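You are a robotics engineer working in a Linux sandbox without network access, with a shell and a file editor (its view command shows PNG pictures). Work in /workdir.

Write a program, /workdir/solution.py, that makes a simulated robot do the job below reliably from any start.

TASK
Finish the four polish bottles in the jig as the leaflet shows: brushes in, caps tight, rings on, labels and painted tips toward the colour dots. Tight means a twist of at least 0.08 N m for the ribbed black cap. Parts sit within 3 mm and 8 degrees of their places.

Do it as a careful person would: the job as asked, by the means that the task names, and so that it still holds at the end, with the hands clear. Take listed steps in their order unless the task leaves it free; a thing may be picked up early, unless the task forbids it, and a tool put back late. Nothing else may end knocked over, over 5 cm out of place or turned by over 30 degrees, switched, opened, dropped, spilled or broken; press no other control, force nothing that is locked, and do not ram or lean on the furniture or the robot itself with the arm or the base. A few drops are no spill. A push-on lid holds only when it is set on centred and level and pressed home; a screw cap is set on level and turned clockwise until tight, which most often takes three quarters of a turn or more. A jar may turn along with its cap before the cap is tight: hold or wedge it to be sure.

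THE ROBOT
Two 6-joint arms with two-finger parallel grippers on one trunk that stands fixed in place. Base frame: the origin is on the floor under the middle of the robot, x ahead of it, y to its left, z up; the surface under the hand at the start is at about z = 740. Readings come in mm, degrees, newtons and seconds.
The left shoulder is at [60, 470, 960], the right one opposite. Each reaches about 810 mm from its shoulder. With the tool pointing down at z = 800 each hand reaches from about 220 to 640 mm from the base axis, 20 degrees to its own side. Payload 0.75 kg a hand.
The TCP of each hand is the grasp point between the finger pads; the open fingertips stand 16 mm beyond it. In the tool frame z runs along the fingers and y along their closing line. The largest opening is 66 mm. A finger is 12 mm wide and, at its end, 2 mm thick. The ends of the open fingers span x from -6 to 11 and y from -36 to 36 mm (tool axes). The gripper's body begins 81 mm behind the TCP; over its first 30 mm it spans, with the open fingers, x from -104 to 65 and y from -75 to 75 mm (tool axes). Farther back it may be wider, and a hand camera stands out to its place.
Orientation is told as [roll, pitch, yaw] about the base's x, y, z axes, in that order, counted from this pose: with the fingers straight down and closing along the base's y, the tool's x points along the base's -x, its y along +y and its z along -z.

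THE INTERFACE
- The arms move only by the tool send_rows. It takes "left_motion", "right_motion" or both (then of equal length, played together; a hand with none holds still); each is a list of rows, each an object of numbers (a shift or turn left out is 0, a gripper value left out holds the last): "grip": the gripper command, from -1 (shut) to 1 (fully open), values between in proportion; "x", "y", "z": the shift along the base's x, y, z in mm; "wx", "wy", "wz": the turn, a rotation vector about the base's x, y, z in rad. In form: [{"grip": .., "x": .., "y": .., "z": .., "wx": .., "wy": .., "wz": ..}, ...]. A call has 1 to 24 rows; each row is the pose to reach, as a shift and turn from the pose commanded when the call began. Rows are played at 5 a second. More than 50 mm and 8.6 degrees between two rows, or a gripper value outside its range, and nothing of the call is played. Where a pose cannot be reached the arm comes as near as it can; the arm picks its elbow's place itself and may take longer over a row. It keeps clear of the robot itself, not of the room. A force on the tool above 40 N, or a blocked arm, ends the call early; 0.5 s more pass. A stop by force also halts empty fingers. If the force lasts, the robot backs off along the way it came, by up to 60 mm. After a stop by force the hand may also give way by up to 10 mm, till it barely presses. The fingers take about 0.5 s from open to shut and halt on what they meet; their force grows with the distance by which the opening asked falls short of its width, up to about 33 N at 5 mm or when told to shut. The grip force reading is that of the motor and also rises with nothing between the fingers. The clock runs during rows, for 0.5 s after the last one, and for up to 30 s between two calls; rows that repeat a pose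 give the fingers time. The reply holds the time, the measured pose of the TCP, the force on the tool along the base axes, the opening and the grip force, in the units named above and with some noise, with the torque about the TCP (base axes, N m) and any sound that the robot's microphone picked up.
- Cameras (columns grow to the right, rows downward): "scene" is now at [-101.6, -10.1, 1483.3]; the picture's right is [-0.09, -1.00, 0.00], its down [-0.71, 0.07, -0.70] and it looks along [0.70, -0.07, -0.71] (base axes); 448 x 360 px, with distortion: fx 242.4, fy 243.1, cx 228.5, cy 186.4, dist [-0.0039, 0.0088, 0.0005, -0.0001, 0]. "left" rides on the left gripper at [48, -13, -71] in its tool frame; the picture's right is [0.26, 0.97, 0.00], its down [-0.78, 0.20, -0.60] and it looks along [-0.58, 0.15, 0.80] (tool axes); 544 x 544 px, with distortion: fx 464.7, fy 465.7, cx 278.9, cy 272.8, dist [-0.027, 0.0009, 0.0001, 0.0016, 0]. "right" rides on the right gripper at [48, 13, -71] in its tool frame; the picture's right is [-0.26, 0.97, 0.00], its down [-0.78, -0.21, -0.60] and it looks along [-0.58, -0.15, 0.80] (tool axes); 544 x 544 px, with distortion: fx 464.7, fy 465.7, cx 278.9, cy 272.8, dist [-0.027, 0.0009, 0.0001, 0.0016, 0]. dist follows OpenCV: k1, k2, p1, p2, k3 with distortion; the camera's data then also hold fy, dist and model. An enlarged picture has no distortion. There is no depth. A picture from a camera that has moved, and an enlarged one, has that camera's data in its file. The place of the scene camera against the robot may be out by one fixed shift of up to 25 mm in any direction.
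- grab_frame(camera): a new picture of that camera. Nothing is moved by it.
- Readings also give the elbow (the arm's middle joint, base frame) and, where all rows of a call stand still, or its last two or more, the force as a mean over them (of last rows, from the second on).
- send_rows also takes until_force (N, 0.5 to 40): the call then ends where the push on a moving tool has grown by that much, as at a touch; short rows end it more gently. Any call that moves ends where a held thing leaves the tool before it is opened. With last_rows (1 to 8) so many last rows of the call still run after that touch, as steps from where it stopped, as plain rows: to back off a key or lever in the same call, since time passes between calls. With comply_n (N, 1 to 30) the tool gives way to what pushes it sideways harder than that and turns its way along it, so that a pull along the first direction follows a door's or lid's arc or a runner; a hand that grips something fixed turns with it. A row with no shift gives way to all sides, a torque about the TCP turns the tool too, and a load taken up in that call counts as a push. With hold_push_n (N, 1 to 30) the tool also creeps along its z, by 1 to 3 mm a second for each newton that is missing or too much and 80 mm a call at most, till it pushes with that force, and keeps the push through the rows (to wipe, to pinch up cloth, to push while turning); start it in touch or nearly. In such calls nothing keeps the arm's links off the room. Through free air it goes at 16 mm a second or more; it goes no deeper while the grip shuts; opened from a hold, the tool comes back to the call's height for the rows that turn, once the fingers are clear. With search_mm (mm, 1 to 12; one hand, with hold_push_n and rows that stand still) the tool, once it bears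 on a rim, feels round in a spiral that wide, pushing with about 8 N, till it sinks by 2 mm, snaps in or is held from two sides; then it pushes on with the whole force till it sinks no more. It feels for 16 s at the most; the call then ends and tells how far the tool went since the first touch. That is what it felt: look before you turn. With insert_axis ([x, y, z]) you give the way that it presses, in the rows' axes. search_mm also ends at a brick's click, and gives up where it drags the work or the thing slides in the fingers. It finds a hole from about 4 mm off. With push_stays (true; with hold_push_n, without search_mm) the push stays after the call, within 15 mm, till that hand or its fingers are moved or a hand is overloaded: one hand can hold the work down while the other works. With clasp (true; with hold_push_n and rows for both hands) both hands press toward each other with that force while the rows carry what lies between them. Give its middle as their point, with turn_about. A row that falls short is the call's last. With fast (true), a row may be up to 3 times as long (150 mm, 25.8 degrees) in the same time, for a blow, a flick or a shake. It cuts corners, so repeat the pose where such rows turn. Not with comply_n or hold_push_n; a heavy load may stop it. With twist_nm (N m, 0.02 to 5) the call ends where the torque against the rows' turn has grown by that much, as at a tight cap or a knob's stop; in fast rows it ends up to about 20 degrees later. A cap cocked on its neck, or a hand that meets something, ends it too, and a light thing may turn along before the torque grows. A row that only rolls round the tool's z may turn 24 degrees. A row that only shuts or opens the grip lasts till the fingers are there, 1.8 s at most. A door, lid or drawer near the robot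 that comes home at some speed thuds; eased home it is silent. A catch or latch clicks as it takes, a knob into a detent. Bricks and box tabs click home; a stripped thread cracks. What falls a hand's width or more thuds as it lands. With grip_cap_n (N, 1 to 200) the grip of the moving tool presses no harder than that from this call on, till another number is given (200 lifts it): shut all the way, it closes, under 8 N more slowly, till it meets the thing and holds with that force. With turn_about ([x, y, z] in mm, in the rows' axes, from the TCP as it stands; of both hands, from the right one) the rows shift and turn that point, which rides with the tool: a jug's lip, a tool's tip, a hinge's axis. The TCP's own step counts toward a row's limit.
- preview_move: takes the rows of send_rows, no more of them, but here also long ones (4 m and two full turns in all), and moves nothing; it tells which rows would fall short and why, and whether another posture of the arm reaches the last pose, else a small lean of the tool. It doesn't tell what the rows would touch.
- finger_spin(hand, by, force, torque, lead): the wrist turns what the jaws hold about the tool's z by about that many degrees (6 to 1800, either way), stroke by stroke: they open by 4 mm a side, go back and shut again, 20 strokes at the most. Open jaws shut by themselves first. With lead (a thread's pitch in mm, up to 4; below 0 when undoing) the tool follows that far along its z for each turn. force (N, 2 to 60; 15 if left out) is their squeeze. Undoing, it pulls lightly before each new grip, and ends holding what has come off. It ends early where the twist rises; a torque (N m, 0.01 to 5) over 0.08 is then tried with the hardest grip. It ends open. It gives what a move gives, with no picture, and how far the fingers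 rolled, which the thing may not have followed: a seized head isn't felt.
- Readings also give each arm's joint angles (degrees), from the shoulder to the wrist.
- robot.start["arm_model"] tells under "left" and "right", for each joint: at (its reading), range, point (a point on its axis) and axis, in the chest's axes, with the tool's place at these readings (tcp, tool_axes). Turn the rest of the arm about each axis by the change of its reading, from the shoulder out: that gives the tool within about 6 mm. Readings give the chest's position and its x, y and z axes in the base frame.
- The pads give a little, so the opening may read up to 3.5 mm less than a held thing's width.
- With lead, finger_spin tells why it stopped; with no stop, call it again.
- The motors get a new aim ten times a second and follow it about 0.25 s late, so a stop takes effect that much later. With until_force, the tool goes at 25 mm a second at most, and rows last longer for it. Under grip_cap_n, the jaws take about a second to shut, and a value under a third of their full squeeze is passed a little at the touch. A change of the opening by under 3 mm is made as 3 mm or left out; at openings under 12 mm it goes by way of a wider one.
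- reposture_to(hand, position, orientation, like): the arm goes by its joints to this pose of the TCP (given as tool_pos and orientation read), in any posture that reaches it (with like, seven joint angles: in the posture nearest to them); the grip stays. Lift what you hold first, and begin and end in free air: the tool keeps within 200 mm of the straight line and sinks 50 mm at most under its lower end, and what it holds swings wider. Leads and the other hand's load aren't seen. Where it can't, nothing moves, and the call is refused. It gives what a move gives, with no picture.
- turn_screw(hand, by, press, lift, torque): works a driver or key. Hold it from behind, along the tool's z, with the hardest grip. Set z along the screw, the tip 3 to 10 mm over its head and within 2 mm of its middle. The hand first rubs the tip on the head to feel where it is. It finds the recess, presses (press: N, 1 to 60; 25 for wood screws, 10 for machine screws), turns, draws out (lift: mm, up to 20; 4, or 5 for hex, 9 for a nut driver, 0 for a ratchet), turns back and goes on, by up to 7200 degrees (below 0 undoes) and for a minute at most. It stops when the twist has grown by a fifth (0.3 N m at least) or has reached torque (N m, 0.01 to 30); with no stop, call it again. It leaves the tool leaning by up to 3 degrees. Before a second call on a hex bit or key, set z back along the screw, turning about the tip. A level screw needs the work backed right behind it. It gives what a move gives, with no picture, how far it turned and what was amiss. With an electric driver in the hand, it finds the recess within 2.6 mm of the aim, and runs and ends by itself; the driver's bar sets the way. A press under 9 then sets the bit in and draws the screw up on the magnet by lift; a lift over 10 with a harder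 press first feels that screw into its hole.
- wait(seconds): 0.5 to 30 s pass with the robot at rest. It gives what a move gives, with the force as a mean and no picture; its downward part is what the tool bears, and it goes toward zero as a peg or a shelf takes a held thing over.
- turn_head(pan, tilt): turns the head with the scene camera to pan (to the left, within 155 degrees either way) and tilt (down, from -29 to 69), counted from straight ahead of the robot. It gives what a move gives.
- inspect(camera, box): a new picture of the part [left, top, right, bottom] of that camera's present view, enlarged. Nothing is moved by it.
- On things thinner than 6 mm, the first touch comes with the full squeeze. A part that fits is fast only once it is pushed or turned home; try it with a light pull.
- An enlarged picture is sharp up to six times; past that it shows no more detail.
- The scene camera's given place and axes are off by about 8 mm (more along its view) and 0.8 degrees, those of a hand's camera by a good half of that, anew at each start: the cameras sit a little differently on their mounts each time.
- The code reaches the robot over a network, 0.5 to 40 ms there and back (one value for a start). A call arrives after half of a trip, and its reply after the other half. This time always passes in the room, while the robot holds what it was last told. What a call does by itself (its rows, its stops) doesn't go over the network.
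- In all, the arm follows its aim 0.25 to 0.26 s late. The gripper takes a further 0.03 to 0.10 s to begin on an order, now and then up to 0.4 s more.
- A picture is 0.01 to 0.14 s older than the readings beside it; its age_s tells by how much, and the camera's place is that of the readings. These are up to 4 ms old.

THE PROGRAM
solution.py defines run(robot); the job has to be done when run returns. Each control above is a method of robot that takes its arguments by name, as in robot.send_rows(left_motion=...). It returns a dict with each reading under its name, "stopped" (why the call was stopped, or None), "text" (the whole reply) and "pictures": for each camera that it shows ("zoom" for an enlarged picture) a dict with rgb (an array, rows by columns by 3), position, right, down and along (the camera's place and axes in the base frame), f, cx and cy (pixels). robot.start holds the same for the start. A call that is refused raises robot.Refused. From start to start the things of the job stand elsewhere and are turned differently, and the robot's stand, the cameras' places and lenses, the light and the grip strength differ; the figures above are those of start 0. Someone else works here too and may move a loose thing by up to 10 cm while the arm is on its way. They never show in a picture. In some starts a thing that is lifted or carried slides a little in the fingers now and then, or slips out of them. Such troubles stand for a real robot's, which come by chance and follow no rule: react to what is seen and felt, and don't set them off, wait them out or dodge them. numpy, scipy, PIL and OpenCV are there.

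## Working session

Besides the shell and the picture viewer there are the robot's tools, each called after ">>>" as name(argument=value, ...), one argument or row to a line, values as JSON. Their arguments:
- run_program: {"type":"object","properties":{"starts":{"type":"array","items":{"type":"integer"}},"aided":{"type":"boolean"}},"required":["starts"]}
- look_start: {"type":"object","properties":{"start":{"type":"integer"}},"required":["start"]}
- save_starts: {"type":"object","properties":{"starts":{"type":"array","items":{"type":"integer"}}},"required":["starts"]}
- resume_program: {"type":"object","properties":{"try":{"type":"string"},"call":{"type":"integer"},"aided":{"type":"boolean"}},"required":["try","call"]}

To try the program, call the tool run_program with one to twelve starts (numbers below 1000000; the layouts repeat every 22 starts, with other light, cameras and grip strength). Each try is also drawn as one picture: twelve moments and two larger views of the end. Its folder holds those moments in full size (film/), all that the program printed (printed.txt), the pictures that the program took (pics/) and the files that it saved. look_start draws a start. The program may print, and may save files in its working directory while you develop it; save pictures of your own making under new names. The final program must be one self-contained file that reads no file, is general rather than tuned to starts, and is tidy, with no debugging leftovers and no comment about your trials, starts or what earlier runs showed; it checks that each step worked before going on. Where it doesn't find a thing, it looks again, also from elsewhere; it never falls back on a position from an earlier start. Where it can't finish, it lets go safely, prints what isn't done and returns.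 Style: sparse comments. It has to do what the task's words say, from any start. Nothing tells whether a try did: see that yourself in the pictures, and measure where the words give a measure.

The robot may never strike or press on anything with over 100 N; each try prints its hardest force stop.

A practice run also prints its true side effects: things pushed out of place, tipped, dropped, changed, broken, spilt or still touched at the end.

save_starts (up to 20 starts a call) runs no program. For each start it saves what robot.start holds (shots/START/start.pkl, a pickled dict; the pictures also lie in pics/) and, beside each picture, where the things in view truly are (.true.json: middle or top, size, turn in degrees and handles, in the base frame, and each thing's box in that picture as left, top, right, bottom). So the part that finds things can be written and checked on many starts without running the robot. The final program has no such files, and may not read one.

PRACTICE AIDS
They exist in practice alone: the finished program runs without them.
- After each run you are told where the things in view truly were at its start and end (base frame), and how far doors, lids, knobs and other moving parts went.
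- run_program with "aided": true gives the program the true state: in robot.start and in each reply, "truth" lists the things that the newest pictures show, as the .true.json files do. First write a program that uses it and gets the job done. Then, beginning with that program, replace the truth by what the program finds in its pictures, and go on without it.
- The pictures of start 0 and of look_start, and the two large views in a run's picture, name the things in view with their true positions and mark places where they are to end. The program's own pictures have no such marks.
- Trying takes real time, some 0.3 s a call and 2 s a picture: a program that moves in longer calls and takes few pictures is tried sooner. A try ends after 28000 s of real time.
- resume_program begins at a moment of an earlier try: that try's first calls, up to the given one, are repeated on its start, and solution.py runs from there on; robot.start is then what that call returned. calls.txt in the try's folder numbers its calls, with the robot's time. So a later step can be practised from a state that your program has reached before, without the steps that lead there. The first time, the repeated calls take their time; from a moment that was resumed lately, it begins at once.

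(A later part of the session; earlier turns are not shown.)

```bash
cd /workdir && cat src/20_vision.py; cat dev/common.py; cat dev/brushonly.py; cat dev/log.py
```

```text
# ------------------------------------------------------------------ vision

def ramp(value, low, high):
    return np.clip((value - low) / (high - low), 0, 1)


def white_balance(rgb):
    """Channel gains that give the plain surroundings one and the same warm grey."""
    pixels = np.float32(rgb[::3, ::3]).reshape(-1, 3)
    top = pixels.max(1)
    plain = pixels[(top > 0.6 * np.percentile(top, 85)) & (pixels.min(1) > 0.7 * top)]
    return np.float32((1, 0.95, 0.93)) / np.median(plain / plain[:, :1], 0)


class View:
    """An undistorted picture with the pose of its camera."""

    def __init__(self, rgb, f, centre, T, screens=(), slop=1.5):
        self.image = np.float32(rgb) * np.float32(160 / max(np.percentile(rgb[::4, ::4].max(2), 85), 60))
        self.f, self.centre, self.T, self.screens = f, np.array(centre, float), T, list(screens)
        self.size = np.array(rgb.shape[1::-1])
        self.slop, self.tones = slop, {}

    @property
    def eye(self):
        return self.T[:3, 3]

    def renew(self):
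        """Takes over what has been learnt about the camera's place since."""
        change = self.camera.place(self.q) @ inv(self.T)
        for body in [self] + self.screens:
            body.T = change @ body.T

    def project(self, points):
        p = (points - self.eye) @ self.T[:3, :3]
        return self.f * p[..., :2] / np.maximum(p[..., 2:], 1.0) + self.centre

    def rays(self, uv):
        uv = np.asarray(uv, float)
        return unit(np.concatenate([(uv - self.centre) / self.f, np.ones_like(uv[..., :1])], -1)) @ self.T[:3, :3].T

    def on_level(self, uv, z):
        rays = self.rays(uv)
        return self.eye + rays * ((z - self.eye[2]) / np.minimum(rays[..., 2], -1e-3))[..., None]

    def scale(self, point):
        """Pixels for a millimetre at that place."""
        return self.f / np.maximum((point - self.eye) @ self.T[:3, 2], 1.0)

    def shows(self, uv, border=3):
        return np.all((uv >= border) & (uv < self.size - border), -1)

    def tone(self, name):
        """For each pixel, how well it matches a tone, from 0 to 1."""
        if not self.tones:
            self.smooth = cv2.GaussianBlur(self.image, (0, 0), 0.8)
            self.tones["hsv"] = cv2.split(cv2.cvtColor(self.smooth, cv2.COLOR_RGB2HSV))
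        if name not in self.tones:
            self.tones[name] = np.float32(tone_match(name, *self.tones["hsv"]))
        return self.tones[name]

    def blobs(self, name, least, known=(), thick=1):
        """Middles and areas of the patches of a tone, leaving out thin lines and the known clouds of points."""
        mask = np.uint8(self.tone(name) > 0.5)
        for points in known:
            stamp(mask, self.project(points.mean(0) + (points - points.mean(0)) * 1.15), 0)
        if thick > 1:
            mask = cv2.morphologyEx(mask, cv2.MORPH_CLOSE, np.ones((thick // 2, thick // 2)))
            mask = cv2.morphologyEx(mask, cv2.MORPH_OPEN, cv2.getStructuringElement(cv2.MORPH_ELLIPSE, (thick, thick)))
        _, _, stats, centres = cv2.connectedComponentsWithStats(mask)
        keep = np.flatnonzero(stats[1:, 4] >= least) + 1
        return centres[keep], stats[keep, 4]


def stamp(canvas, uv, value):
    cv2.fillConvexPoly(canvas, np.int32(np.round(cv2.convexHull(np.float32(uv)) * 8)), value, shift=3)


def tone_match(name, hue, sat, value):
    def band(middle, width):
        return ramp(np.abs(wrap(hue - middle)), width + 4, width - 4)

    if name == "black":
        return ramp(value + sat * value, 125, 85)
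    if name == "white":
        return ramp(sat, 0.35, 0.2) * ramp(value, 60, 100)
    lit = ramp(sat * value, 8, 20)
    if name == "pink":
        return band(335, 22) * ramp(sat, 0.22, 0.34) * lit
    if name == "teal":
        return band(178, 30) * ramp(sat, 0.22, 0.38) * lit
    if name == "purple":
        return band(275, 28) * ramp(sat, 0.25, 0.4) * lit
    if name == "orange":
        return band(12, 14) * ramp(sat, 0.58, 0.7) * lit
    return band(33, 10) * ramp(sat, 0.28, 0.4) * lit


def sample(image, uv):
    uv = np.float32(uv)
    return cv2.remap(image, uv[..., 0], uv[..., 1], cv2.INTER_LINEAR, borderMode=cv2.BORDER_REPLICATE)


def hidden(eye, points, bodies, tones=None, skip=None, grow=1.5):
    """Which points lie behind one of the bodies, or before one of their own tone."""
    reach = norm(points - eye)
    rays = (points - eye) / reach[:, None]
    out = np.zeros(len(points), bool)
    for body in bodies:
        origin, local = apply(inv(body.T), eye), rays @ body.T[:3, :3]
        for solid in body.shape.solids:
            to = solid.centre - origin
            near = np.flatnonzero(to @ to - (local @ to) ** 2 < (solid.radius + grow) ** 2)
            if skip is not None:
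                near = near[skip[near] != id(solid)]
            if len(near):
                entry = solid.entry(origin, local[near], grow)
                out[near] |= entry < reach[near] - 2 * grow - 0.5
                if tones is not None and solid.tone:
                    out[near] |= np.isfinite(entry) & (tones[near] == solid.tone)
    return out


def outline(view, shape, T, others=()):
    """Points on the visible edges of a shape, their outward normals in the picture, their tones."""
    pieces = []
    for solid in shape.solids:
        if solid.traced:
            points = apply(T, solid.points)
            uv = view.project(points)
            loop = cv2.convexHull(np.float32(uv), returnPoints=False)[:, 0]
            loop = np.r_[loop, loop[0]]
            run = np.r_[0, np.cumsum(norm(np.diff(uv[loop], axis=0)) + 1e-6)]
            count = int(np.clip(run[-1] / view.scale(points.mean(0)) / shape.step, 12, 160))
            at = np.interp((np.arange(count) + 0.5) / count * run[-1], run, np.arange(len(run)))
            a, b = points[loop[at.astype(int)]], points[loop[at.astype(int) + 1]]
            pieces.append((a + (b - a) * (at % 1)[:, None], unit(b - a), solid.tone, id(solid)))
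    for mark in shape.marks:
        rays = unit(apply(inv(T), view.eye) - mark.points)
        rise = rays @ mark.facing
        keep = rise > 0.15
        if mark.window:
            radius, level = mark.window
            keep = norm((mark.points * rays[:, 2:] + rays * (level - mark.points[:, 2:]))[:, :2]) < radius * abs(rise)
        along = -mark.along * np.sign(rise)[:, None] @ T[:3, :3].T
        pieces.append((apply(T, mark.points[keep]), along[keep], mark.tone, id(shape.solids[0]) if mark.window else 0))
    counts = [len(piece[0]) for piece in pieces]
    points, along = (np.vstack([piece[i] for piece in pieces]) for i in (0, 1))
    tones = np.repeat(np.array([piece[2] for piece in pieces], object), counts)
    owners = np.repeat([piece[3] for piece in pieces], counts)
    uv = view.project(points)
    normals = unit(view.project(points + 0.1 * along) - uv)[:, ::-1] * (1, -1)
    keep = view.shows(uv) & ~hidden(view.eye, points, others, tones)
    traced = owners != 0
    if len(shape.solids) > 1:
        keep &= ~hidden(view.eye, points, [Body(shape, T)], np.where(traced, tones, None), owners, 0.1)
    return points[keep], normals[keep], tones[keep]


def find_edges(view, uv, normals, tones, radius):
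    """Offset along each normal to the likeliest edge, and how clear that edge is."""
    view.tone("black")
    pitch = max(0.5, radius / 12, min(radius, 5) / 4)
    steps = np.arange(-radius - 5 * pitch, radius + 5.1 * pitch, pitch)
    line = uv[:, None] + normals[:, None] * steps[:, None]
    aside = normals[:, None, ::-1] * (1.5, -1.5)
    profile = sum(sample(view.smooth, line + k * aside) for k in (-1, 0, 1)) / 3
    slope = norm(profile[:, 2:] - profile[:, :-2]) / np.sqrt(2 * pitch)
    before, here, after = slope[:, 3:-5], slope[:, 4:-4], slope[:, 5:-3]
    clear = ramp(here, 1.2, 6) * ((here >= before) & (here > after))
    for tone in set(tones) - {None}:
        rows = tones == tone
        match = profile[rows].max(2) if tone == "black" else sample(view.tone(tone), line[rows])
        inside = (match[:, :-10] + match[:, 2:-8]) / 2
        outside = (match[:, 8:-2] + match[:, 10:]) / 2
        if tone == "black":
            clear[rows] *= ramp(inside / (outside + 5), 0.95, 0.7) * ramp(inside, 135, 95)
        else:
            least = 0.8 * inside if tone == "white" else 0.5 * (1 - outside)
            clear[rows] *= np.maximum(ramp(inside - outside, 0, 0.5), least)
    offsets = steps[5:-5]
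    best = (clear * np.minimum(here, 40) ** 0.3 * np.exp(-(offsets / radius) ** 2)).argmax(1)
    a, b, c, clear = (m[np.arange(len(uv)), best] for m in (before, here, after, clear))
    return offsets[best] + pitch * np.clip((a - c) / np.minimum(2 * (a - 2 * b + c), -1e-6), -1, 1), clear


def pixel_motion(view, points, normals, about):
    """How far points move along their normals in the picture for each part of a step."""
    p = (points - view.eye) @ view.T[:3, :3]
    g = np.c_[normals, -np.sum(normals * p[:, :2], 1) / p[:, 2]] * (view.f / p[:, 2:]) @ view.T[:3, :3].T
    return np.hstack([g, np.radians(np.cross(points - about, g))])


class Fit:
    """A shape drawn onto the edges in pictures, starting from a guess with its covariance.

    The pose is the one that the first picture shows; each other camera may be off a little.
    """

    def __init__(self, views, shape, guess, cov, others=(), reach=4.0, start=None):
        self.shape, self.T, self.cov = shape, guess if start is None else start, cov
        self.score, self.count = 0.0, 0
        prior = np.linalg.inv(block_diag(cov, *[spread(*[view.slop] * 3, 0.3, 0.3, 0.3) for view in views[1:]]))
        slips = np.zeros((len(views), 6))
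        for stage in np.geomspace(reach, 0.6, int(2.5 + 2 * np.log(reach / 0.6))):
            traces = [self.trace(view, moved(self.T, slip), stage, others) for view, slip in zip(views, slips)]
            counts = [len(trace[0]) for trace in traces]
            if counts[0] < 10:
                return
            points, motion, offset, clear = (np.concatenate(column) for column in zip(*traces))
            source = np.repeat(np.arange(len(views)), counts)
            J = np.hstack([motion] + [motion * (source == i)[:, None] for i in range(1, len(views))])
            drift = np.r_[gap(self.T, guess, self.T[:3, 3]), slips[1:].ravel()]
            step = np.zeros(len(prior))
            for width in (0.4, 0.25, 0.15, 0.15):
                weight = 11 * clear / (1 + ((offset - J @ step) / width) ** 2)
                info = (J.T * weight) @ J
                step = np.linalg.solve(info + prior, (J.T * weight) @ offset - prior @ drift)
            self.T = moved(self.T, step[:6])
            slips[1:] += step[6:].reshape(-1, 6)
        good = clear / (1 + ((offset - J @ step) / 0.5) ** 4)
        self.scores = [good[source == i].sum() / max(count, 1) for i, count in enumerate(counts)]
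        self.score, self.count = good.sum() / (len(points) + 2), counts[0]
        self.info, self.cov = info[:6, :6], np.linalg.inv(info + prior)[:6, :6]
        self.poses = [moved(self.T, slip) for slip in slips]

    @property
    def evidence(self):
        return (self.score - 0.4) * self.count

    def trace(self, view, T, reach, others):
        """Edge points, how they move and how far off they are, in units of the search radius."""
        points, normals, tones = outline(view, self.shape, T, view.screens + list(others))
        if not len(points):
            return points, np.zeros((0, 6)), np.zeros(0), np.zeros(0)
        radius = max(2.0, reach * view.scale(T[:3, 3]))
        offset, clear = find_edges(view, view.project(points), normals, tones, radius)
        return points, pixel_motion(view, points, normals, T[:3, 3]) / radius, offset / radius, clear
import sys,glob,pickle,json,os,time
sys.path.insert(0,'/workdir/dev')
def source(upto=89):
    return ''.join(open(f).read() for f in sorted(glob.glob('/workdir/src/[0-9]*.py')) if int(os.path.basename(f)[:2])<=upto)
for _f in sorted(glob.glob('/workdir/src/[0-9]*.py')):
    if int(os.path.basename(_f)[:2])<=89: exec(compile(open(_f).read().replace('self.poses = [moved(self.T, slip) for slip in slips]','self.poses = [moved(self.T, slip) for slip in slips]; self.points, self.source, self.good = points, source, good'),_f,'exec'))
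np.set_printoptions(precision=2,suppress=True,linewidth=200)
def canvas(v,sc=1): return cv2.resize(np.uint8(np.clip(v.image,0,255)),None,fx=sc,fy=sc,interpolation=cv2.INTER_CUBIC)
def dots_on(im,uv,col=(255,0,0),sc=1,r=1.0):
    for p in uv:
        if np.all(np.abs(p)<5000): cv2.circle(im,(int(((p[0]+.5)*sc-.5)*16),int(((p[1]+.5)*sc-.5)*16)),int(16*r),col,-1,cv2.LINE_AA,4)
    return im
def fit_on(im,v,f,sc=1,k=0):
    if f.count:
        m=f.source==k;uv=v.project(f.points[m]);g=f.good[m];dots_on(im,uv[g>.6],(0,255,0),sc);dots_on(im,uv[(g<=.6)&(g>.3)],(255,255,0),sc);dots_on(im,uv[g<=.3],(255,0,0),sc)
    return im
def text_on(im,t,y=14): cv2.putText(im,t,(3,y),0,.45,(0,0,0),3);cv2.putText(im,t,(3,y),0,.45,(255,255,0),1);return im
def show(ims,nc=2,out='/workdir/m1.png',sc=1):
    h=max(i.shape[0] for i in ims);w=max(i.shape[1] for i in ims)
    W=np.zeros((h*((len(ims)+nc-1)//nc),w*nc,3),np.uint8)
    for k,i in enumerate(ims): W[(k//nc)*h:(k//nc)*h+i.shape[0],(k%nc)*w:(k%nc)*w+i.shape[1]]=i
    if sc!=1: W=cv2.resize(W,None,fx=sc,fy=sc,interpolation=cv2.INTER_AREA)
    cv2.imwrite(out,W[...,::-1])
def load(run):
    d=glob.glob(f'/workdir/runs/{run}')[0];L=pickle.load(open(d+'/log.pkl','rb'))
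    fs=sorted(glob.glob(d+'/pics/*_zoom.png'),key=lambda f:int(os.path.basename(f).split('_')[0]))
    for v,f in zip(L['views'],fs[len(fs)-len(L['views'])==1:]): v['file']=f
    for v in L['views']: v['wb']=v['balance'] if 'balance' in v else _wb(d,v['cam'])
    return L
import functools
@functools.cache
def _wb(d,cam): return white_balance(cv2.imread(f'{d}/pics/000_{cam}.png')[...,::-1])
def view_of(v):
    w=View(cv2.imread(v['file'])[...,::-1]*v['wb'],v['f'],v['c'],v['T'],[Body(fingers(v['opening']),v['tool'])] if v['cam']!='scene' else [],4 if v['cam']=='scene' else 1.5);w.meta=v;return w

def state(run,n):
    class U(pickle.Unpickler):
        def persistent_load(s,k): return None if k in('robot','none') else globals()[k]
    return U(open(glob.glob(f'/workdir/runs/{run}')[0]+f'/state_{n}.pkl','rb')).load()
def replay(L,i,sc=1):
    """The picture with the edge points of all the fits that were made first on it."""
    v=L['views'][i];w=view_of(v);im=canvas(w,sc);t=[]
    for name,uv,g,score in v.get('fits',[]):
        dots_on(im,uv[g>.6],(0,255,0),sc);dots_on(im,uv[(g<=.6)&(g>.3)],(255,255,0),sc);dots_on(im,uv[g<=.3],(255,0,0),sc);t.append(f'{name[:4]} {score:.2f}')
    return text_on(im,f"{i} {v['tag']} "+' '.join(t))
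def relocate(B,L,part,ids):
    """Runs locate on logged pictures."""
    it=iter(ids)
    def watch(*a,**k):
        try: return view_of(L['views'][next(it)])
        except StopIteration: return view_of(L['views'][ids[-1]])
    B.watch=watch
    d=detect
    def det(*a,**k):
        f=d(*a,**k); print('   detect',f and round(f.score,2),f and np.round(f.scores,2)); return f
    globals()['detect']=det
    try: B.locate(part)
    except Trouble as t: print(t)
    finally: globals()['detect']=d
    print(part.colour,part.kind,part.at,'tilt %.0f'%angle(part.T[:3,2],Z),part.oriented)
def refix(B):
    B.fixtures=[STAND]; B.find_board=lambda s,side:B.boards[side<0]; B.head.look=lambda *a:None
    g=globals(); r=g['racked_brushes']; keep=list(B.parts); g['racked_brushes']=lambda *a:[]
    B.find_boards(); g['racked_brushes']=r; B.parts=keep
def told(B,m,part): return f'{m.arm.name} final {m.final} cost {m.cost:.1f} w {m.width} open {m.opening:.0f} tilt {angle((part.T@m.reach)[:3,2],-Z):.0f}/{angle((m.target@m.grasp)[:3,2],-Z):.0f} q {m.arm.joints(part.T@m.reach)} {m.arm.joints(m.target@m.grasp)}'
STEPS = ("bottle", "brush")
Job.return_jig = lambda self: None
_sl2 = Job.sight_load
def sl2(self, arm, view, *a):
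    if arm.load.kind == 'brush':
        pickle.dump(dict(n=LOG['n'], cam=view.camera.name, arm=arm.name, held=arm.held, tool=a[0] if a else arm.tool(), errors=arm.errors, opening=arm.opening, T=view.T, f=view.f, c=view.centre, balance=view.camera.balance, truth=LOG.get('last'), v=view.n), open(f"load_{LOG['n']}.pkl", 'wb'))
    r = _sl2(self, arm, view, *a)
    if not r and arm.load.kind == 'brush':
        LOG['nones'] = LOG.get('nones', 0) + 1; say('  errors', arm.name, arm.errors)
        if LOG['nones'] > 7: dump(); raise SystemExit
    return r
Job.sight_load = sl2
import pickle, time, traceback, json, sys
np.set_printoptions(precision=2, suppress=True, linewidth=200)
LOG = dict(views=[], truth={}, n=0, t=0)
_out = open('log.txt', 'w')
_t0 = time.time()
def say(*a):
    print(f"[{LOG['n']} {LOG['t']:.0f}s v{len(LOG['views'])}]", *a, file=_out); _out.flush()
class Proxy:
    def __init__(s, robot):
        s.robot = robot; s.start = robot.start; s.Refused = robot.Refused; s.note(robot.start)
    def note(s, r):
        LOG['t'] = r.get('t', LOG['t'])
        if 'truth' in r: LOG['last'] = r['truth']
    def __getattr__(s, name):
        def call(**k):
            r = getattr(s.robot, name)(**k); LOG['n'] += 1; s.note(r)
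            if name == 'send_rows': LOG.setdefault('moves', []).append((LOG['n'], {a: (b[-1] if a.endswith('motion') else b) for a, b in k.items()}, {a: b for a, b in r.items() if a not in ('pictures', 'text', 'truth')}))
            if r.get('stopped'): say('stopped:', r['stopped'])
            for l in r.get('text', '').splitlines():
                if 'sound' in l.lower() or 'hear' in l.lower(): say('text:', l[:200])
            return r
        return call
_look = Camera.look
def look(self, *a, **k):
    v = _look(self, *a, **k); v.n = len(LOG['views'])
    d = dict(n=LOG['n'], cam=self.name, q=self.q, f=v.f, c=v.centre, T=v.T, opening=getattr(self, 'opening', None),
             tool=self.tool() if self.name != 'scene' else None, tag=sys._getframe(1).f_code.co_name, truth=LOG.get('last'), balance=self.balance)
    LOG['views'].append(d)
    return v
Camera.look = look
def record(view, f):
    if f is not None and f.count and hasattr(view, 'n'):
        m = f.source == 0; LOG['views'][view.n].setdefault('fits', []).append((f.shape.name, np.float32(view.project(f.points[m])), np.float32(f.good[m]), f.score))
_Fit = Fit.__init__
def _fit(self, views, *a, **k):
    _Fit(self, views, *a, **k)
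    if sys._getframe(1).f_code.co_name not in ('at_rest', '<listcomp>', 'spot_board', 'fit_from', 'fit_at'): record(views[0], self)
Fit.__init__ = _fit
_detect = detect
def detect(views, *a, **k):
    f = _detect(views, *a, **k); record(views[0], f); return f
class _P(pickle.Pickler):
    def persistent_id(s, o):
        if isinstance(o, Proxy): return 'robot'
        if isinstance(o, (type, Shape)):
            for k, v in globals().items():
                if v is o and k[0] != '_' and (isinstance(o, Shape) or o.__module__ == Body.__module__): return k
        if isinstance(o, View): return 'none'
class _U(pickle.Unpickler):
    def persistent_load(s, k): return s.robot if k == 'robot' else None if k == 'none' else globals()[k]
def save(B, name, quiet=False):
    with open(f"state_{LOG['n']}.pkl", 'wb') as f: _P(f).dump(B)
    if not quiet: say('==', name, 'real %.0f' % (time.time() - _t0)); dump()
def dump(): pickle.dump(LOG, open('log.pkl', 'wb'))
def restore(robot):
    """Resumes from the checkpoint named in dev/resume.txt if the robot's clock has run."""
    if robot.start['t'] < 1: return None
    run, n, _ = min((l.split() for l in open('/workdir/dev/resume.txt')), key=lambda l: abs(float(l[2]) - robot.start['t']))
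    u = _U(open(f'/workdir/runs/{run}/state_{n}.pkl', 'rb')); u.robot = robot; B = u.load(); LOG['n'] = int(n)
    for arm in B.arms: arm.read(robot.start)
    return B
```

```bash
cd /workdir && cat src/60_job.py
```

```text
# ----------------------------------------------------------------- the job

STEPS = ("bottle", "brush", "cap", "ring")
TIGHT = 0.08
THREAD = 8.0
SHORTFALLS = {"bottle": 4.0, "brush": 4.0, "cap": 9.0, "ring": 32.0}
SNAGS = {"bottle": (0, 0), "brush": (0, 0), "cap": (3, 10), "ring": (12, 41)}
STROKES = {"bottle": POCKET_DEPTH, "brush": 39.0, "cap": 18.0, "ring": 38.0}
ENDS = {"bottle": -24.0, "brush": -26.0, "cap": -18.0, "ring": -5.0}


def lift_of(part):
    """How far a part has to rise before it is free."""
    return 52.0 if part.racked or (part.kind == "ring" and part.at[2] > JIG_TOP + 12) else 25.0


def leans(part):
    return part.kind == "cap" and 0.2 < abs(part.T[2, 2]) < 0.95


class Job(Bench):
    home = None

    def prepare(self):
        self.find_jig()
        for arm in self.arms:
            self.calibrate(arm, 3)
        self.survey()
        self.home = state_of(self.jig.T)

    def loose(self):
        return [body for body in self.things(self.jig) if getattr(body, "slot", None) is None]

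    def bring_jig(self):
        """Draws the jig to where the arms can work upright over it."""
        pulls = 0
        while remoteness(state_of(self.jig.T)) > (20 if pulls else 30) and pulls < 7:
            slots = [slot for slot in range(4) if all(part.slot != slot for part in self.parts)]
            number, slot, end = plan_pull(self.jig.T, slots, self.loose() + [STAND])
            self.pull(self.arms[number], slot, end)
            pulls += 1
        if pulls:
            for arm in self.arms:
                self.calibrate(arm, 3)

    def pull(self, arm, slot, end):
        """Hooks the shut fingers into a pocket and draws it to a point."""
        def hook(at, z):
            out = at - arm.shoulder[:2]
            R = aim(heading(out), np.degrees(np.arcsin(np.clip((norm(out) - 570) / 200, 0, 0.6))))
            return pose(np.r_[at, z] - R @ (PAD[0], 0, 12), R)

        self.go(arm, arm.joints(hook(apply(self.jig.T, POCKETS[slot])[:2], JIG_TOP + 55)))
        seen = self.sight_jig(arm.look())
        if not seen:
            self.find_jig(self.jig.at[:2])
            return self.calibrate(arm, 2)
        start, top = apply(seen.T, POCKETS[slot])[:2], apply(seen.T, POCKETS[slot])[2]
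        arm.set_opening(0, 2)
        arm.line(hook(start, top + 22), 12)
        arm.settle(hook(start, top + 12), within=2)
        arm.line(hook(start, top - 7), 6)
        if arm.miss(hook(start, top - 7))[2] > -6:
            end = end + unit(end - start) * 11
            for at in np.linspace(start, end, int(norm(end - start) / 30) + 2)[1:]:
                step = arm.miss(hook(at, top - 7))
                step[2] = max(0.7 * step[2], min(arm.push() - 8, 0))
                if norm(step[:2]) > 55 or not arm.nudge(step, rows=4):
                    break
            arm.nudge(np.r_[unit(start - end) * 8, 0, 0, 0, 0])
        arm.slack, arm.order = np.zeros(6), arm.nominal(arm.q + sag(arm.q))
        arm.follow(arm.sweep(raised(arm, arm.q, 60)))
        arm.set_opening(66, 0)
        self.find_jig(dragged(state_of(self.jig.T)[None], POCKETS[[slot]], end[None], 95)[-1, 0, :2])

    def return_jig(self):
        """Pushes the jig back to where it stood."""
        self.find_jig(self.jig.at[:2])
        self.find_boards()
        failed = []
        for _ in range(12):
            before = self.jig.T
            if astray(state_of(before), self.home) < 40:
                return
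            push = plan_push(self.arms, before, self.home, self.fixtures + self.loose(), failed)
            if not push:
                break
            self.attempt(self.push, *push)
            self.find_jig(self.jig.at[:2])
            failed = failed + [push[:2]] if norm(gap(self.jig.T, before)) < 5 else []
            if not failed:
                self.mind_rings()
        if astray(state_of(self.jig.T), self.home) > 85:
            raise Trouble("the jig cannot be pushed to its place")

    def mind_rings(self):
        """The rings creep round on their bottles while the jig slides, so they are checked and turned back."""
        slots = [slot for slot in range(4) if self.finished("ring", slot)]
        for slot in slots:
            self.attempt(self.confirm, self.placed("ring", slot))
        self.finish("ring", slots)

    def push(self, arm, side, slant, length, touch):
        """Sets the shut fingers down beside the jig and slides it along."""
        def tool(jig, back=0.0, up=0.0):
            return jig @ shifted(touch, Z * up - back * SIDES[side][:3, 0])

        arm.set_opening(0, 1)
        self.go(arm, arm.joints(tool(self.jig.T, BERTH, OVERLOOK)))
        seen = self.sight_jig(arm.look()) or self.sight_jig(self.head.look(self.jig.at, 165))
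        if not seen:
            raise Trouble("the jig has moved")
        start = shifted(self.jig.T, Z * (seen.T[2, 3] - JIG_TOP))
        arm.line(tool(start, BERTH, OVERLOOK - 15), hold=0)
        arm.settle(tool(start, BERTH, OVERLOOK - 22), within=2)
        if arm.line(tool(start, BERTH), 7, free=False) and arm.miss(tool(start, BERTH))[2] > -6:
            track = start @ poses_of(pushed(side, slant, length, length // 5 + 2), 0)
            count = arm.shove([tool(start, 4), *tool(track)])
            self.put_jig(track[max(count - 2, 0)])
            arm.line(shifted(arm.tool(), 3 * Z - BERTH * (self.jig.T @ SIDES[side])[:3, 0]), 6)
        self.lift(arm, OVERLOOK)

    # ---- taking a part

    def spots(self, arm, part):
        """Free places on the table where the arm can change its grasp."""
        places = grid(range(270, 421, 25), np.arange(190, 431, 25) * arm.side, [TABLE + 4])
        places = places[np.abs(norm((places - arm.shoulder)[:, :2]) - 375) < 45]
        free = distances(places, self.obstacles(part), 95, -np.inf)
        free += 40 * (part.grasped > 2) * self.random.random(len(free))
        first = free.argmax()
        second = np.argmax(free - 30 * ramp(norm(places - places[first]), 90, 30))
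        return places[[first, second], :2]

    def goals(self, kind, slot, base=None):
        """The poses in which a part counts as placed."""
        if base is None:
            base = self.jig.T @ pose(BOTTLE_SEATS[slot])
        yaws = heading(self.jig.T[:3, 0]) + around(15 if kind in ("brush", "cap") else 360)
        return np.array([flat(*base[:2, 3], base[2, 3] + SEATS[kind], yaw) for yaw in yaws])

    def placed(self, kind, slot):
        return next((part for part in self.parts if (part.kind, part.slot) == (kind, slot)), None)

    def plan(self, part, slot, direct=True):
        goals = self.goals(part.kind, slot)
        if not part.oriented:
            goals = np.array([quarter(goals[0], k) for k in range(4)])
        for slant in (0, 10, 20):
            moves = [plan_move(arm, part, goals, self.spots(arm, part), self.obstacles(part), lift_of(part), slant,
                               direct and part.oriented)
                     for arm in self.arms if norm(part.at - arm.shoulder) < 800]
            if any(moves):
                return min(filter(None, moves), key=lambda move: move.cost)
        part.located = False
        raise Trouble(f"no way to grasp the {part.kind}")

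    def faces_front(self, view, part, T):
        """Whether nothing in a picture speaks against the label being on the -y side."""
        signs = label_signs(view, T, part.colour, self.things(part))
        return signs[0] > signs[1:].max() - 0.5

    def grasp(self, part, move):
        arm = move.arm
        stand_off = part.T @ move.reach @ STAND_OFF
        wide = room(stand_off[None], hand_points(66), self.obstacles())[0] > 12
        if abs(arm.opening - (66 if wide else move.opening)) > 3:
            arm.set_opening(66 if wide else move.opening, 1)
        self.go(arm, arm.joints(stand_off))
        view = arm.look(part.at, part.shape.radius + 25)
        level = levelled(part.shape, part.T, 2) is not None
        cov = spread(5, 5, 2.5, *[0.7 if level else 4] * 2, 5)
        fit = max((Fit([view] + part.views, part.shape, part.T, cov, self.things(part), reach) for reach in (2.5, 6)),
                  key=lambda fit: fit.score)
        end_on = part.kind == "cap" and abs(unit(view.eye - part.at) @ part.T[:3, 2]) > 0.96
        if not fit.count or fit.scores[0] < (0.35 if end_on or part.kind == "brush" else 0.5):
            part.located = False
            raise Trouble(f"the {part.kind} has moved")
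        part.T = fit.T
        if part.kind == "bottle" and part.oriented and not self.faces_front(view, part, fit.T):
            part.located = part.oriented = False
            raise Trouble("the label is on another side")
        tool = part.T @ move.reach
        if abs(arm.opening - move.opening) > 3:
            arm.set_opening(move.opening, 1)
        arm.line(tool @ pose(Z * -32), 12, hold=0)
        arm.settle(tool @ pose(Z * -26), onward=tool[:3, 2], within=1.2, tries=3)
        part.located, part.views = False, []
        if not arm.line(tool, 6, free=False):
            raise Trouble("the hand met something")
        for _ in range(2):
            miss = arm.miss(tool)
            if abs(miss[2]) > 1.5 or norm(miss[:2]) > 2.5:
                arm.nudge(np.r_[np.clip(miss[:3], -5, 5) * 0.8, 0, 0, 0])
        before = arm.tool()
        arm.set_opening(0, 3)
        if abs(arm.opening - move.width + 1) > 3.5:
            raise Trouble(f"the fingers missed the {part.kind}")
        arm.load, arm.held = part, inv(move.grasp)
        part.grasped += 1
        arm.held[[0, 2], 3] += apply(inv(before), part.at)[[0, 2]] - inv(move.reach)[[0, 2], 3]

    def lift(self, arm, height):
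        up = arm.tool(raised(arm, arm.q, height))
        if not arm.line(up, 8):
            raise Trouble(f"the {arm.name} arm was stopped: {arm.stopped}")

    def sight_load(self, arm, view, tool=None):
        """Measures how the part sits in the fingers, in which it may have slid or swung."""
        def fit_from(step, reach):
            fit = Fit([view], part.shape, tool @ moved(arm.held, step, PAD), cov, (), reach)
            fit.worth = fit.score * (fit.count >= 28) - 0.05 * any(step) - abs(step[4]) / 500
            return fit

        part, tool = arm.load, arm.tool() if tool is None else tool
        axes = block_diag(tool[:3, :3], tool[:3, :3])
        cov = axes @ spread(3, 0.5, 3, 1.5, 6, 1.5) @ axes.T
        steps = [np.r_[0, 0, 0, Y * swing] for swing in range(-77, 78, 7)]
        steps += [np.r_[x, 0, z, 0, 0, 0] for x, z, _ in circle(7, 0, 6)]
        fit = max([fit_from(np.zeros(6), 2)] + [fit_from(step, 4.5) for step in steps], key=lambda fit: fit.worth)
        if fit.worth < (0.6 if part.kind == "brush" else 0.45):
            return None
        arm.held = inv(tool) @ fit.T
        return fit

    def show_load(self, arm):
        """Turns the side of the fingers to the scene camera and measures the load in its picture."""
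        at = np.array([380, 150 * arm.side, 930])
        tools, sight = poses_from(at, POSTURES), unit(self.head.place(None)[:3, 3] - at) @ POSTURES
        costs = strain(arm, tools) - 6 * np.abs(sight[:, 1]) + 10 * ramp(sight[:, 2], -0.35, -0.6)
        self.go(arm, arm.joints(tools[costs.argmin()]))
        view = self.head.look(at, 70)
        hand = Fit([view], fingers(arm.opening), arm.tool(), spread(4, 4, 4, 0.7, 0.7, 0.7), (), 8)
        view.screens = [Body(hand.shape, hand.T)]
        return hand.score > 0.5 and self.sight_load(arm, view, hand.T)

    # ---- putting it down

    def lower(self, arm, T, point, beyond=2.0, press=6.0):
        """Goes down till a little beyond a pose or till it bears on something; tells how far it fell short."""
        for count in range(24):
            miss, push = arm.miss(T, point), arm.push()
            if miss[2] > beyond or push > press or (push > 2 and arm.force[2] > 14):
                break
            step = min(np.clip(-miss[2] / 2, 2.5, 4 + 2 * count), press + 2 - push) + max(-push, 0) / 2
            if not arm.nudge(np.r_[miss[:2] * 0.5 * (push < 3), -step, miss[3:] * 0.3], point, int(step / 3) + 1):
                break
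        return -arm.miss(T, point)[2]

    def let_go(self, arm):
        part = arm.load
        part.T, arm.load = arm.tool() @ arm.held, None
        arm.nudge(np.r_[0, 0, max(arm.push(), 0) + 3, 0, 0, 0])
        arm.set_opening(arm.opening + 13, 2)
        self.lift(arm, 45)

    def easiest(self, arm, targets):
        """That one of the poses to which the held part is brought most easily."""
        tools = targets @ inv(arm.held)
        costs = strain(arm, tools) + np.minimum(strain(arm, tools, HOVER), 20)
        if np.isinf(costs.min(initial=np.inf)):
            raise Trouble(f"the {arm.load.kind} cannot be put there with this grasp")
        costs += 6 * (arm.load.tries > 0) * self.random.random(len(costs))
        best = np.argsort(costs)[:8]
        tight = [crowding(tool, arm.opening - 5, self.obstacles(), Z * 40)[0] for tool in tools[best]]
        return targets[best[np.argmin(costs[best] / 2 + np.minimum(tight, 9))]]

    def set_down(self, arm, target=None):
        part = arm.load
        if target is None:
            spots, R = self.spots(arm, part), (arm.tool() @ arm.held)[:3, :3]
            targets = stages(part, spots)
            if np.isinf(strain(arm, targets @ inv(arm.held)).min()):
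                targets = np.array([resting(part, spot, turn(Z * yaw) @ R) for spot in spots for yaw in around(18)])
            target = self.easiest(arm, targets)
        self.go(arm, arm.joints(shifted(target @ inv(arm.held), Z * 25)))
        self.sight_load(arm, arm.look())
        tool = target @ inv(arm.held)
        arm.line(shifted(tool, Z * 7))
        self.lower(arm, tool, arm.held[:3, 3], 3, 4)
        self.let_go(arm)
        R = frame_with_z(target[:3, 2] * (1, 1, 0) + X / 10, Z) if part.kind == "brush" else target[:3, :3]
        part.T = resting(part, part.at[:2], R)
        part.located = part.oriented and part.kind != "brush"

    def sight_stack(self, view, slot, hiding=()):
        """The pose that a picture gives to the place of a slot's bottle, or None."""
        seen = self.sight_jig(view, hiding)
        if not seen:
            return None
        base = self.placed("bottle", slot)
        if not base:
            return seen.T @ pose(BOTTLE_SEATS[slot])
        others = self.things(base) + list(hiding)
        fit = Fit([view], base.shape, seen.T @ base.seat, spread(1, 1, 0.3, 0.3, 0.3, 2.5), others, 2.5)
        return fit.T if fit.score > 0.5 else seen.T @ base.seat

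    def outlook(self, arm, gate, slot):
        """Joint angles near a pose at which the slot and enough of the jig show past the fingers and their load."""
        own = np.vstack([circle(r, z, 8, POCKETS[slot]) for r, z in ((15, 20), (6, 32), (20, 0))])
        marks = apply(self.jig.T, np.vstack([own] + [mark.points for mark in JIG.marks]))
        shifts = np.vstack([Z * 8] + [circle(r, z, 8) for r, z in ((22, 12), (44, 18), (44, 45), (70, 45))])
        tools = poses_from(gate[:3, 3] + shifts, gate[:3, :3])
< truncated lines 306-327 >
...Brings the held part near its place and measures both; tells the tool pose that seats it."""
        part, shown = arm.load, False
        for _ in range(3):
            held, target = arm.held, self.easiest(arm, self.goals(part.kind, slot))
            self.go(arm, self.outlook(arm, shifted(target @ inv(held), above), slot))
            view = arm.look()
            if not (self.sight_load(arm, view) or shown):
                shown = True
                self.show_load(arm)
            elif norm(gap(arm.held, held)[3:]) < 8:
                load = Body(part.shape, arm.tool() @ arm.held)
                base = self.sight_stack(view, slot, [load])
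                if base is None:
                    raise Trouble("the jig has moved")
                goals = self.goals(part.kind, slot, base)
                return goals[np.argmax(goals[:, :3, 0] @ load.T[:3, 0])] @ inv(arm.held)
        raise Trouble(f"the {part.kind} does not stay put in the fingers")

    def leave(self, arm, slot):
        """Lets go of a part that is in its place."""
        arm.load.slot, arm.load.seat = slot, inv(self.jig.T) @ self.goals(arm.load.kind, slot)[0]
        self.let_go(arm)
        self.put_jig(self.jig.T)

    def twirl(self, arm, slot):
        """Turns a ring on its bottle till its tip points the right way, allowing for the miss of earlier turns."""
        arm.load.twirls += 1
        for _ in range(2):
            by = wrap(heading(self.jig.T[:3, 0]) + arm.load.allowance - heading((arm.tool() @ arm.held)[:3, 0]))
            arm.nudge(np.r_[0, 0, 0, Z * by], arm.held[:3, 3], int(abs(by) / 5) + 1)
        self.leave(arm, slot)

    def insert(self, arm, slot):
        """Lowers the held part into its place and lets it go."""
        kind = arm.load.kind
        above = Z * (STROKES[kind] + 4)
        for count in range(3):
            aside = self.random.choice(circle(1.3, 0, 8)) * (count * arm.load.tries > 0)
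            tool = shifted(self.take_aim(arm, slot, above), aside)
            point = apply(arm.held, Z * ENDS[kind])
            arm.line(shifted(tool, above + Z * 10), hold=0)
            arm.settle(shifted(tool, above), point)
            short = self.lower(arm, tool, point)
            for _ in range(3):
                if SNAGS[kind][0] < short < SNAGS[kind][1] and not arm.dropped():
                    self.rock(arm, tool, point)
                    short = self.lower(arm, tool, point)
            if short < SHORTFALLS[kind] or arm.dropped():
                return self.leave(arm, slot)
            arm.line(shifted(tool, above + Z * 10))
        raise Trouble(f"the {kind} does not go in")

    def sight_seated(self, view, part, goal):
        """The fit of a part at its place; a ring may point any way, or hang higher on the cap."""
        def best(tries, worth):
            return max((Fit([view], part.shape, T, cov, self.things(part), reach) for T, reach in tries), key=worth)

        def spun(*heights):
            return [(goal @ flat(0, 0, up, spin), 3) for up, spin in grid(heights, around(12))]

        cov, plain = spread(1, 1, 3, 3, 3, 12 if part.kind == "ring" else 3), [(goal, 2), (goal, 5)]
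        if part.kind != "ring":
            return best(plain, lambda fit: fit.score)
        higher = spun(9, 18, 27) + [(T, 4) for T in perches(goal)]
        seated, hanging = (best(tries, lambda fit: fit.evidence) for tries in (plain + spun(0), higher))
        return hanging if hanging.evidence > seated.evidence + 5 else seated

    def confirm(self, part):
        """Looks whether a part sits in its place and faces the right way; if not, it counts as loose again."""
        arm, views, sightings = self.nearer(part.at), [], []
        front = -self.jig.T[None, :3, 1] if part.kind == "bottle" else None
        slant = 10 if part.kind == "ring" else 42  # from the side, a ring's tip blends in with its bottle
        leeway = 7 if norm((part.at - arm.shoulder)[:2]) > 690 else min(3 + part.done + part.twirls / 2, 5.5)
        for _ in range(3):
            views.append(self.watch(arm, part, views, front, slant))
            base = self.sight_stack(views[-1], part.slot)
            if base is None:
                continue
            goal = self.goals(part.kind, part.slot, base)[0]
            fit = self.sight_seated(views[-1], part, goal)
            sightings.append((fit, views[-1]))
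            if fit.score < 0.55 or (part.kind != "brush" and (fit.count < 18 or fit.cov[5, 5] > 2)):
                continue
            off = gap(fit.T, goal)
            if part.kind == "ring" and abs(off[5]) > leeway:
                part.done = False
                if part.twirls:
                    part.allowance = np.clip(part.allowance - np.clip(off[5], -10, 10) / 2, -12, 12)
                break
            facing = part.kind != "bottle" or (abs(off[5]) < 4 and self.faces_front(views[-1], part, fit.T))
            if facing and norm(off[:3]) < 2.3 and norm(off[3:5]) < 6:
                part.done, part.twirls, part.allowance = True, 0, 0.0
                return
        if part.done:
            return
        if not sightings:
            raise Trouble("the jig has moved")
        fit, view = max(sightings, key=lambda sighting: sighting[0].evidence)
        if fit.score < 0.55 or part.kind == "brush":
            self.doubt(part)
        level = levelled(part.shape, fit.T, 5)
        part.slot, part.T, part.views = None, fit.T if level is None else level, [view]
        part.located = part.oriented = part.kind == "ring"
        raise Trouble(f"the {part.kind} does not sit right")

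    def doubt(self, part):
        """Looks elsewhere for a part that does not show in its place. If it is not found, it gets another check."""
        self.parts.remove(part)
        self.lost, part.tries, known = part.at[:2], part.tries + 1, list(self.parts)
        self.survey(part.kind)
        for other in [other for other in self.parts if other not in known and not other.racked]:
            self.attempt(self.locate, other)
        (self.parts if self.missing(part.kind) and part.tries < 3 else self.doubted).append(part)
        raise Trouble(f"the {part.kind} does not show in its place")

    # ---- screwing the caps down

    def sight_cap(self, view, cap):
        """The place of a cap's bottle in a picture and the pose of the cap, which may be cocked."""
        base = self.sight_stack(view, cap.slot)
        if base is None:
            raise Trouble("the jig has moved")
        at = base[:3, 3]
        guesses = [pose(at + Z * height) for height in (31, 38)]
        guesses += [moved(pose(at + Z * (39 + lean / 4)), np.r_[0, 0, 0, axis], at + Z * (21 + lean / 4))
                    for lean in (11, 21, 31) for axis in circle(lean, 0, 3 + lean // 2)]
        fits = [Fit([view], CAP, T, spread(1, 1, 3, 4, 4, 1), self.things(cap), 3) for T in guesses]
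        fit = max(fits, key=lambda fit: fit.score - angle(fit.T[:3, 2], Z) / 250)
        if fit.score < 0.45:
            self.doubt(cap)
        return at, fit.T

    def grip_cap(self, arm, at, roll):
        """Rolls the open fingers back and shuts them on the cap."""
        arm.set_opening(36, 2)
        arm.roll(roll - arm.q[5])
        arm.nudge(np.r_[(at - apply(arm.tool(), Z * 8)) * 0.7, 0, 0, 0])
        arm.set_opening(0, 3)
        if abs(arm.opening - 19) > 3:
            raise Trouble("the fingers missed the cap")

    def stroke(self, arm, idle):
        """Turns the cap till the wrist's range ends or the twist rises; tells the second highest rise."""
        rises = []
        while arm.q[5] < (160 if rises else 140) and len(rises) < 7:
            if not arm.roll(6 if rises else 16, sink=0 if rises else 0.15):
                raise Trouble(f"the {arm.name} arm was stopped: {arm.stopped}")
            rise = arm.twist - np.median(idle)
            if rises or rise > 1.3 * TIGHT:
                rises.append(rise)
            else:
                idle.append(arm.twist)
        return sorted(rises + [0.0, 0.0])[-2]

    def screw(self, arm, at):
        """Straightens the cap with two pinches and turns it till the fingers slide on it; tells the twist."""
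        idle, twists = [], [0.0]
        for _ in range(5):
            arm.roll(6)
            idle.append(arm.twist)
        for roll in (20, -70):
            self.grip_cap(arm, at, roll)
        for _ in range(7):
            self.grip_cap(arm, at, -158)
            twists.append(self.stroke(arm, idle))
            if max(twists) > 2 * TIGHT or np.sum(np.array(twists) > TIGHT) == 3:
                break
        arm.set_opening(36, 2)
        return max(twists)

    def tighten(self, cap):
        arm = self.nearer(cap.at)
        axes = aim(heading(cap.at - arm.shoulder), 0, 30 * cap.tries)
        arm.set_opening(66, 1)
        self.go(arm, arm.joints(pose(cap.at + Z * 58, axes)))
        base, seen = self.sight_cap(arm.look(), cap)
        at, cocked = base + Z * 41, angle(seen[:3, 2], Z) > 12
        if cocked:
            axes = turn(Z * wrap(heading(seen[:3, 2]) - heading(axes[:, 1]), 180)) @ axes
            arm.line(pose(at + Z * 50, axes))
        arm.settle(pose(at + Z * 38, axes), Z * 8, within=1.0)
        if not arm.line(pose(at + Z * 8, axes), 6, free=False):
            raise Trouble("the hand met something")
        if cocked:
            arm.set_opening(22, 3)
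        twist = self.screw(arm, at)
        self.lift(arm, 50)
        base, seen = self.sight_cap(self.watch(arm, cap), cap)
        if twist < 1.5 * TIGHT or seen[2, 3] - base[2] > 34:
            raise Trouble("the cap is not tight")
        cap.done, cap.seat = True, shifted(cap.seat, -Z * THREAD)
        self.put_jig(self.jig.T)

    # ---- the whole job

    def fetch(self, kind, slot):
        """A loose part for a slot; if none is known, it is looked for."""
        tone = shape_of(kind, slot).tone
        for look in (None, self.survey, self.search, self.reconsider):
            if look:
                look(kind)
            loose = [part for part in self.parts if (part.kind, part.colour, part.slot) == (kind, tone, None)]
            if loose:
                return min(loose, key=lambda part: (part.tries, norm(part.at - self.nearer(part.at).shoulder)))
        self.parts += [part for part in self.doubted if (part.kind, part.slot) == (kind, slot)][-1:]
        raise Trouble(f"no {kind} is in sight")

    def advance(self, kind, slot):
        """Does the next thing that brings a part to its place."""
        part = self.placed(kind, slot)
        if part:
            return self.tighten(part) if kind == "cap" else self.confirm(part)
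        arm = next((arm for arm in self.arms if arm.load), None)
        if arm:
            arm.load.tries += 1
            if arm.load.oriented and arm.load.tries % 3:
                return self.insert(arm, slot)
            arm.load.oriented = False
            return self.set_down(arm)
        part = self.fetch(kind, slot)
        part.tries += 1
        if not part.located:
            self.locate(part)
        move = self.plan(part, slot)
        seated = kind == "ring" and move.final and norm(part.at - move.target[:3, 3]) < 8
        if seated:
            move.reach, move.grasp = shifted(move.reach, Z * 2.5), shifted(move.grasp, Z * 2.5)
        self.grasp(part, move)
        part.tries = 0
        if seated:
            return self.twirl(move.arm, slot)
        self.lift(move.arm, lift_of(part))
        return self.insert(move.arm, slot) if move.final else self.set_down(move.arm, move.target)

    def secure(self, cap):
        """Moves a cap that leans on the rack to the bare table, before a jog can make it roll away."""
        self.locate(cap)
        if leans(cap):
            move = self.plan(cap, 0, direct=False)
            self.grasp(cap, move)
            self.lift(move.arm, lift_of(cap))
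            self.set_down(move.arm, move.target)

    def recover(self):
        """Gets the hands free and up, and finds the jig and what has slipped out."""
        fallen = []
        for arm in self.arms:
            if arm.dropped():
                self.lost = (arm.tool() @ arm.held)[:2, 3]
                fallen.append(arm.load.kind)
                self.parts.remove(arm.load)
                arm.load = None
            if not arm.load and 3 < arm.opening < 56 and arm.grip < -0.9:
                arm.set_opening(arm.opening + 10)
            if arm.tool()[2, 3] < TABLE + 110:
                arm.line(arm.tool(raised(arm, arm.q, 55)))
        before = self.jig.T
        self.find_jig(self.jig.at[:2])
        for kind in fallen:
            self.survey(kind)
        if norm(gap(self.jig.T, before)) > 15 and not any(arm.load for arm in self.arms):
            self.bring_jig()

    def attempt(self, action, *arguments):
        try:
            action(*arguments)
            return True
        except (Trouble, ValueError) as trouble:
            self.trouble = trouble
            return False

    def finished(self, kind, slot):
        return getattr(self.placed(kind, slot), "done", False)

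    def finish(self, kind, slots):
        """Does one step of the leaflet for these slots."""
        tries, slot = dict.fromkeys(slots, 0), None
        while pending := [slot for slot in slots if not self.finished(kind, slot) and tries[slot] < 24]:
            if slot not in pending or not (self.placed(kind, slot) or any(arm.load for arm in self.arms)):
                slot = min(pending, key=lambda slot: tries[slot] // 3)
            tries[slot] += 1
            if not self.attempt(self.advance, kind, slot):
                tries[slot] += 1
                any(self.attempt(self.recover) for _ in range(3))
        self.empty_hands()

    def work(self):
        for action in (self.prepare, self.bring_jig):
            if not any(self.attempt(action) for _ in range(4)):
                return
        for cap in list(filter(leans, self.parts)):
            if not self.attempt(self.secure, cap):
                self.attempt(self.recover)
                self.empty_hands()
        slots = list(range(4))
        for kind in STEPS:
            self.finish(kind, slots)
            slots = [slot for slot in slots if self.finished(kind, slot)]

    def empty_hands(self):
        for arm in self.arms:
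            for _ in range(3):
                if arm.load and not self.attempt(self.set_down, arm):
                    self.attempt(self.recover)


def run(robot):
    job = Job(robot)
    job.work()
    job.empty_hands()
    returned = job.home is None or any(job.attempt(job.return_jig) for _ in range(3))
    for arm in job.arms:
        job.attempt(job.park, arm)
    undone = [f"{kind} of the {colour} place" for kind in STEPS for slot, colour in enumerate(COLOURS)
              if not job.finished(kind, slot)] + ["putting the jig back"] * (not returned)
    print(f"Not done ({job.trouble}): {', '.join(undone)}." if undone else "All four bottles are finished.")
```

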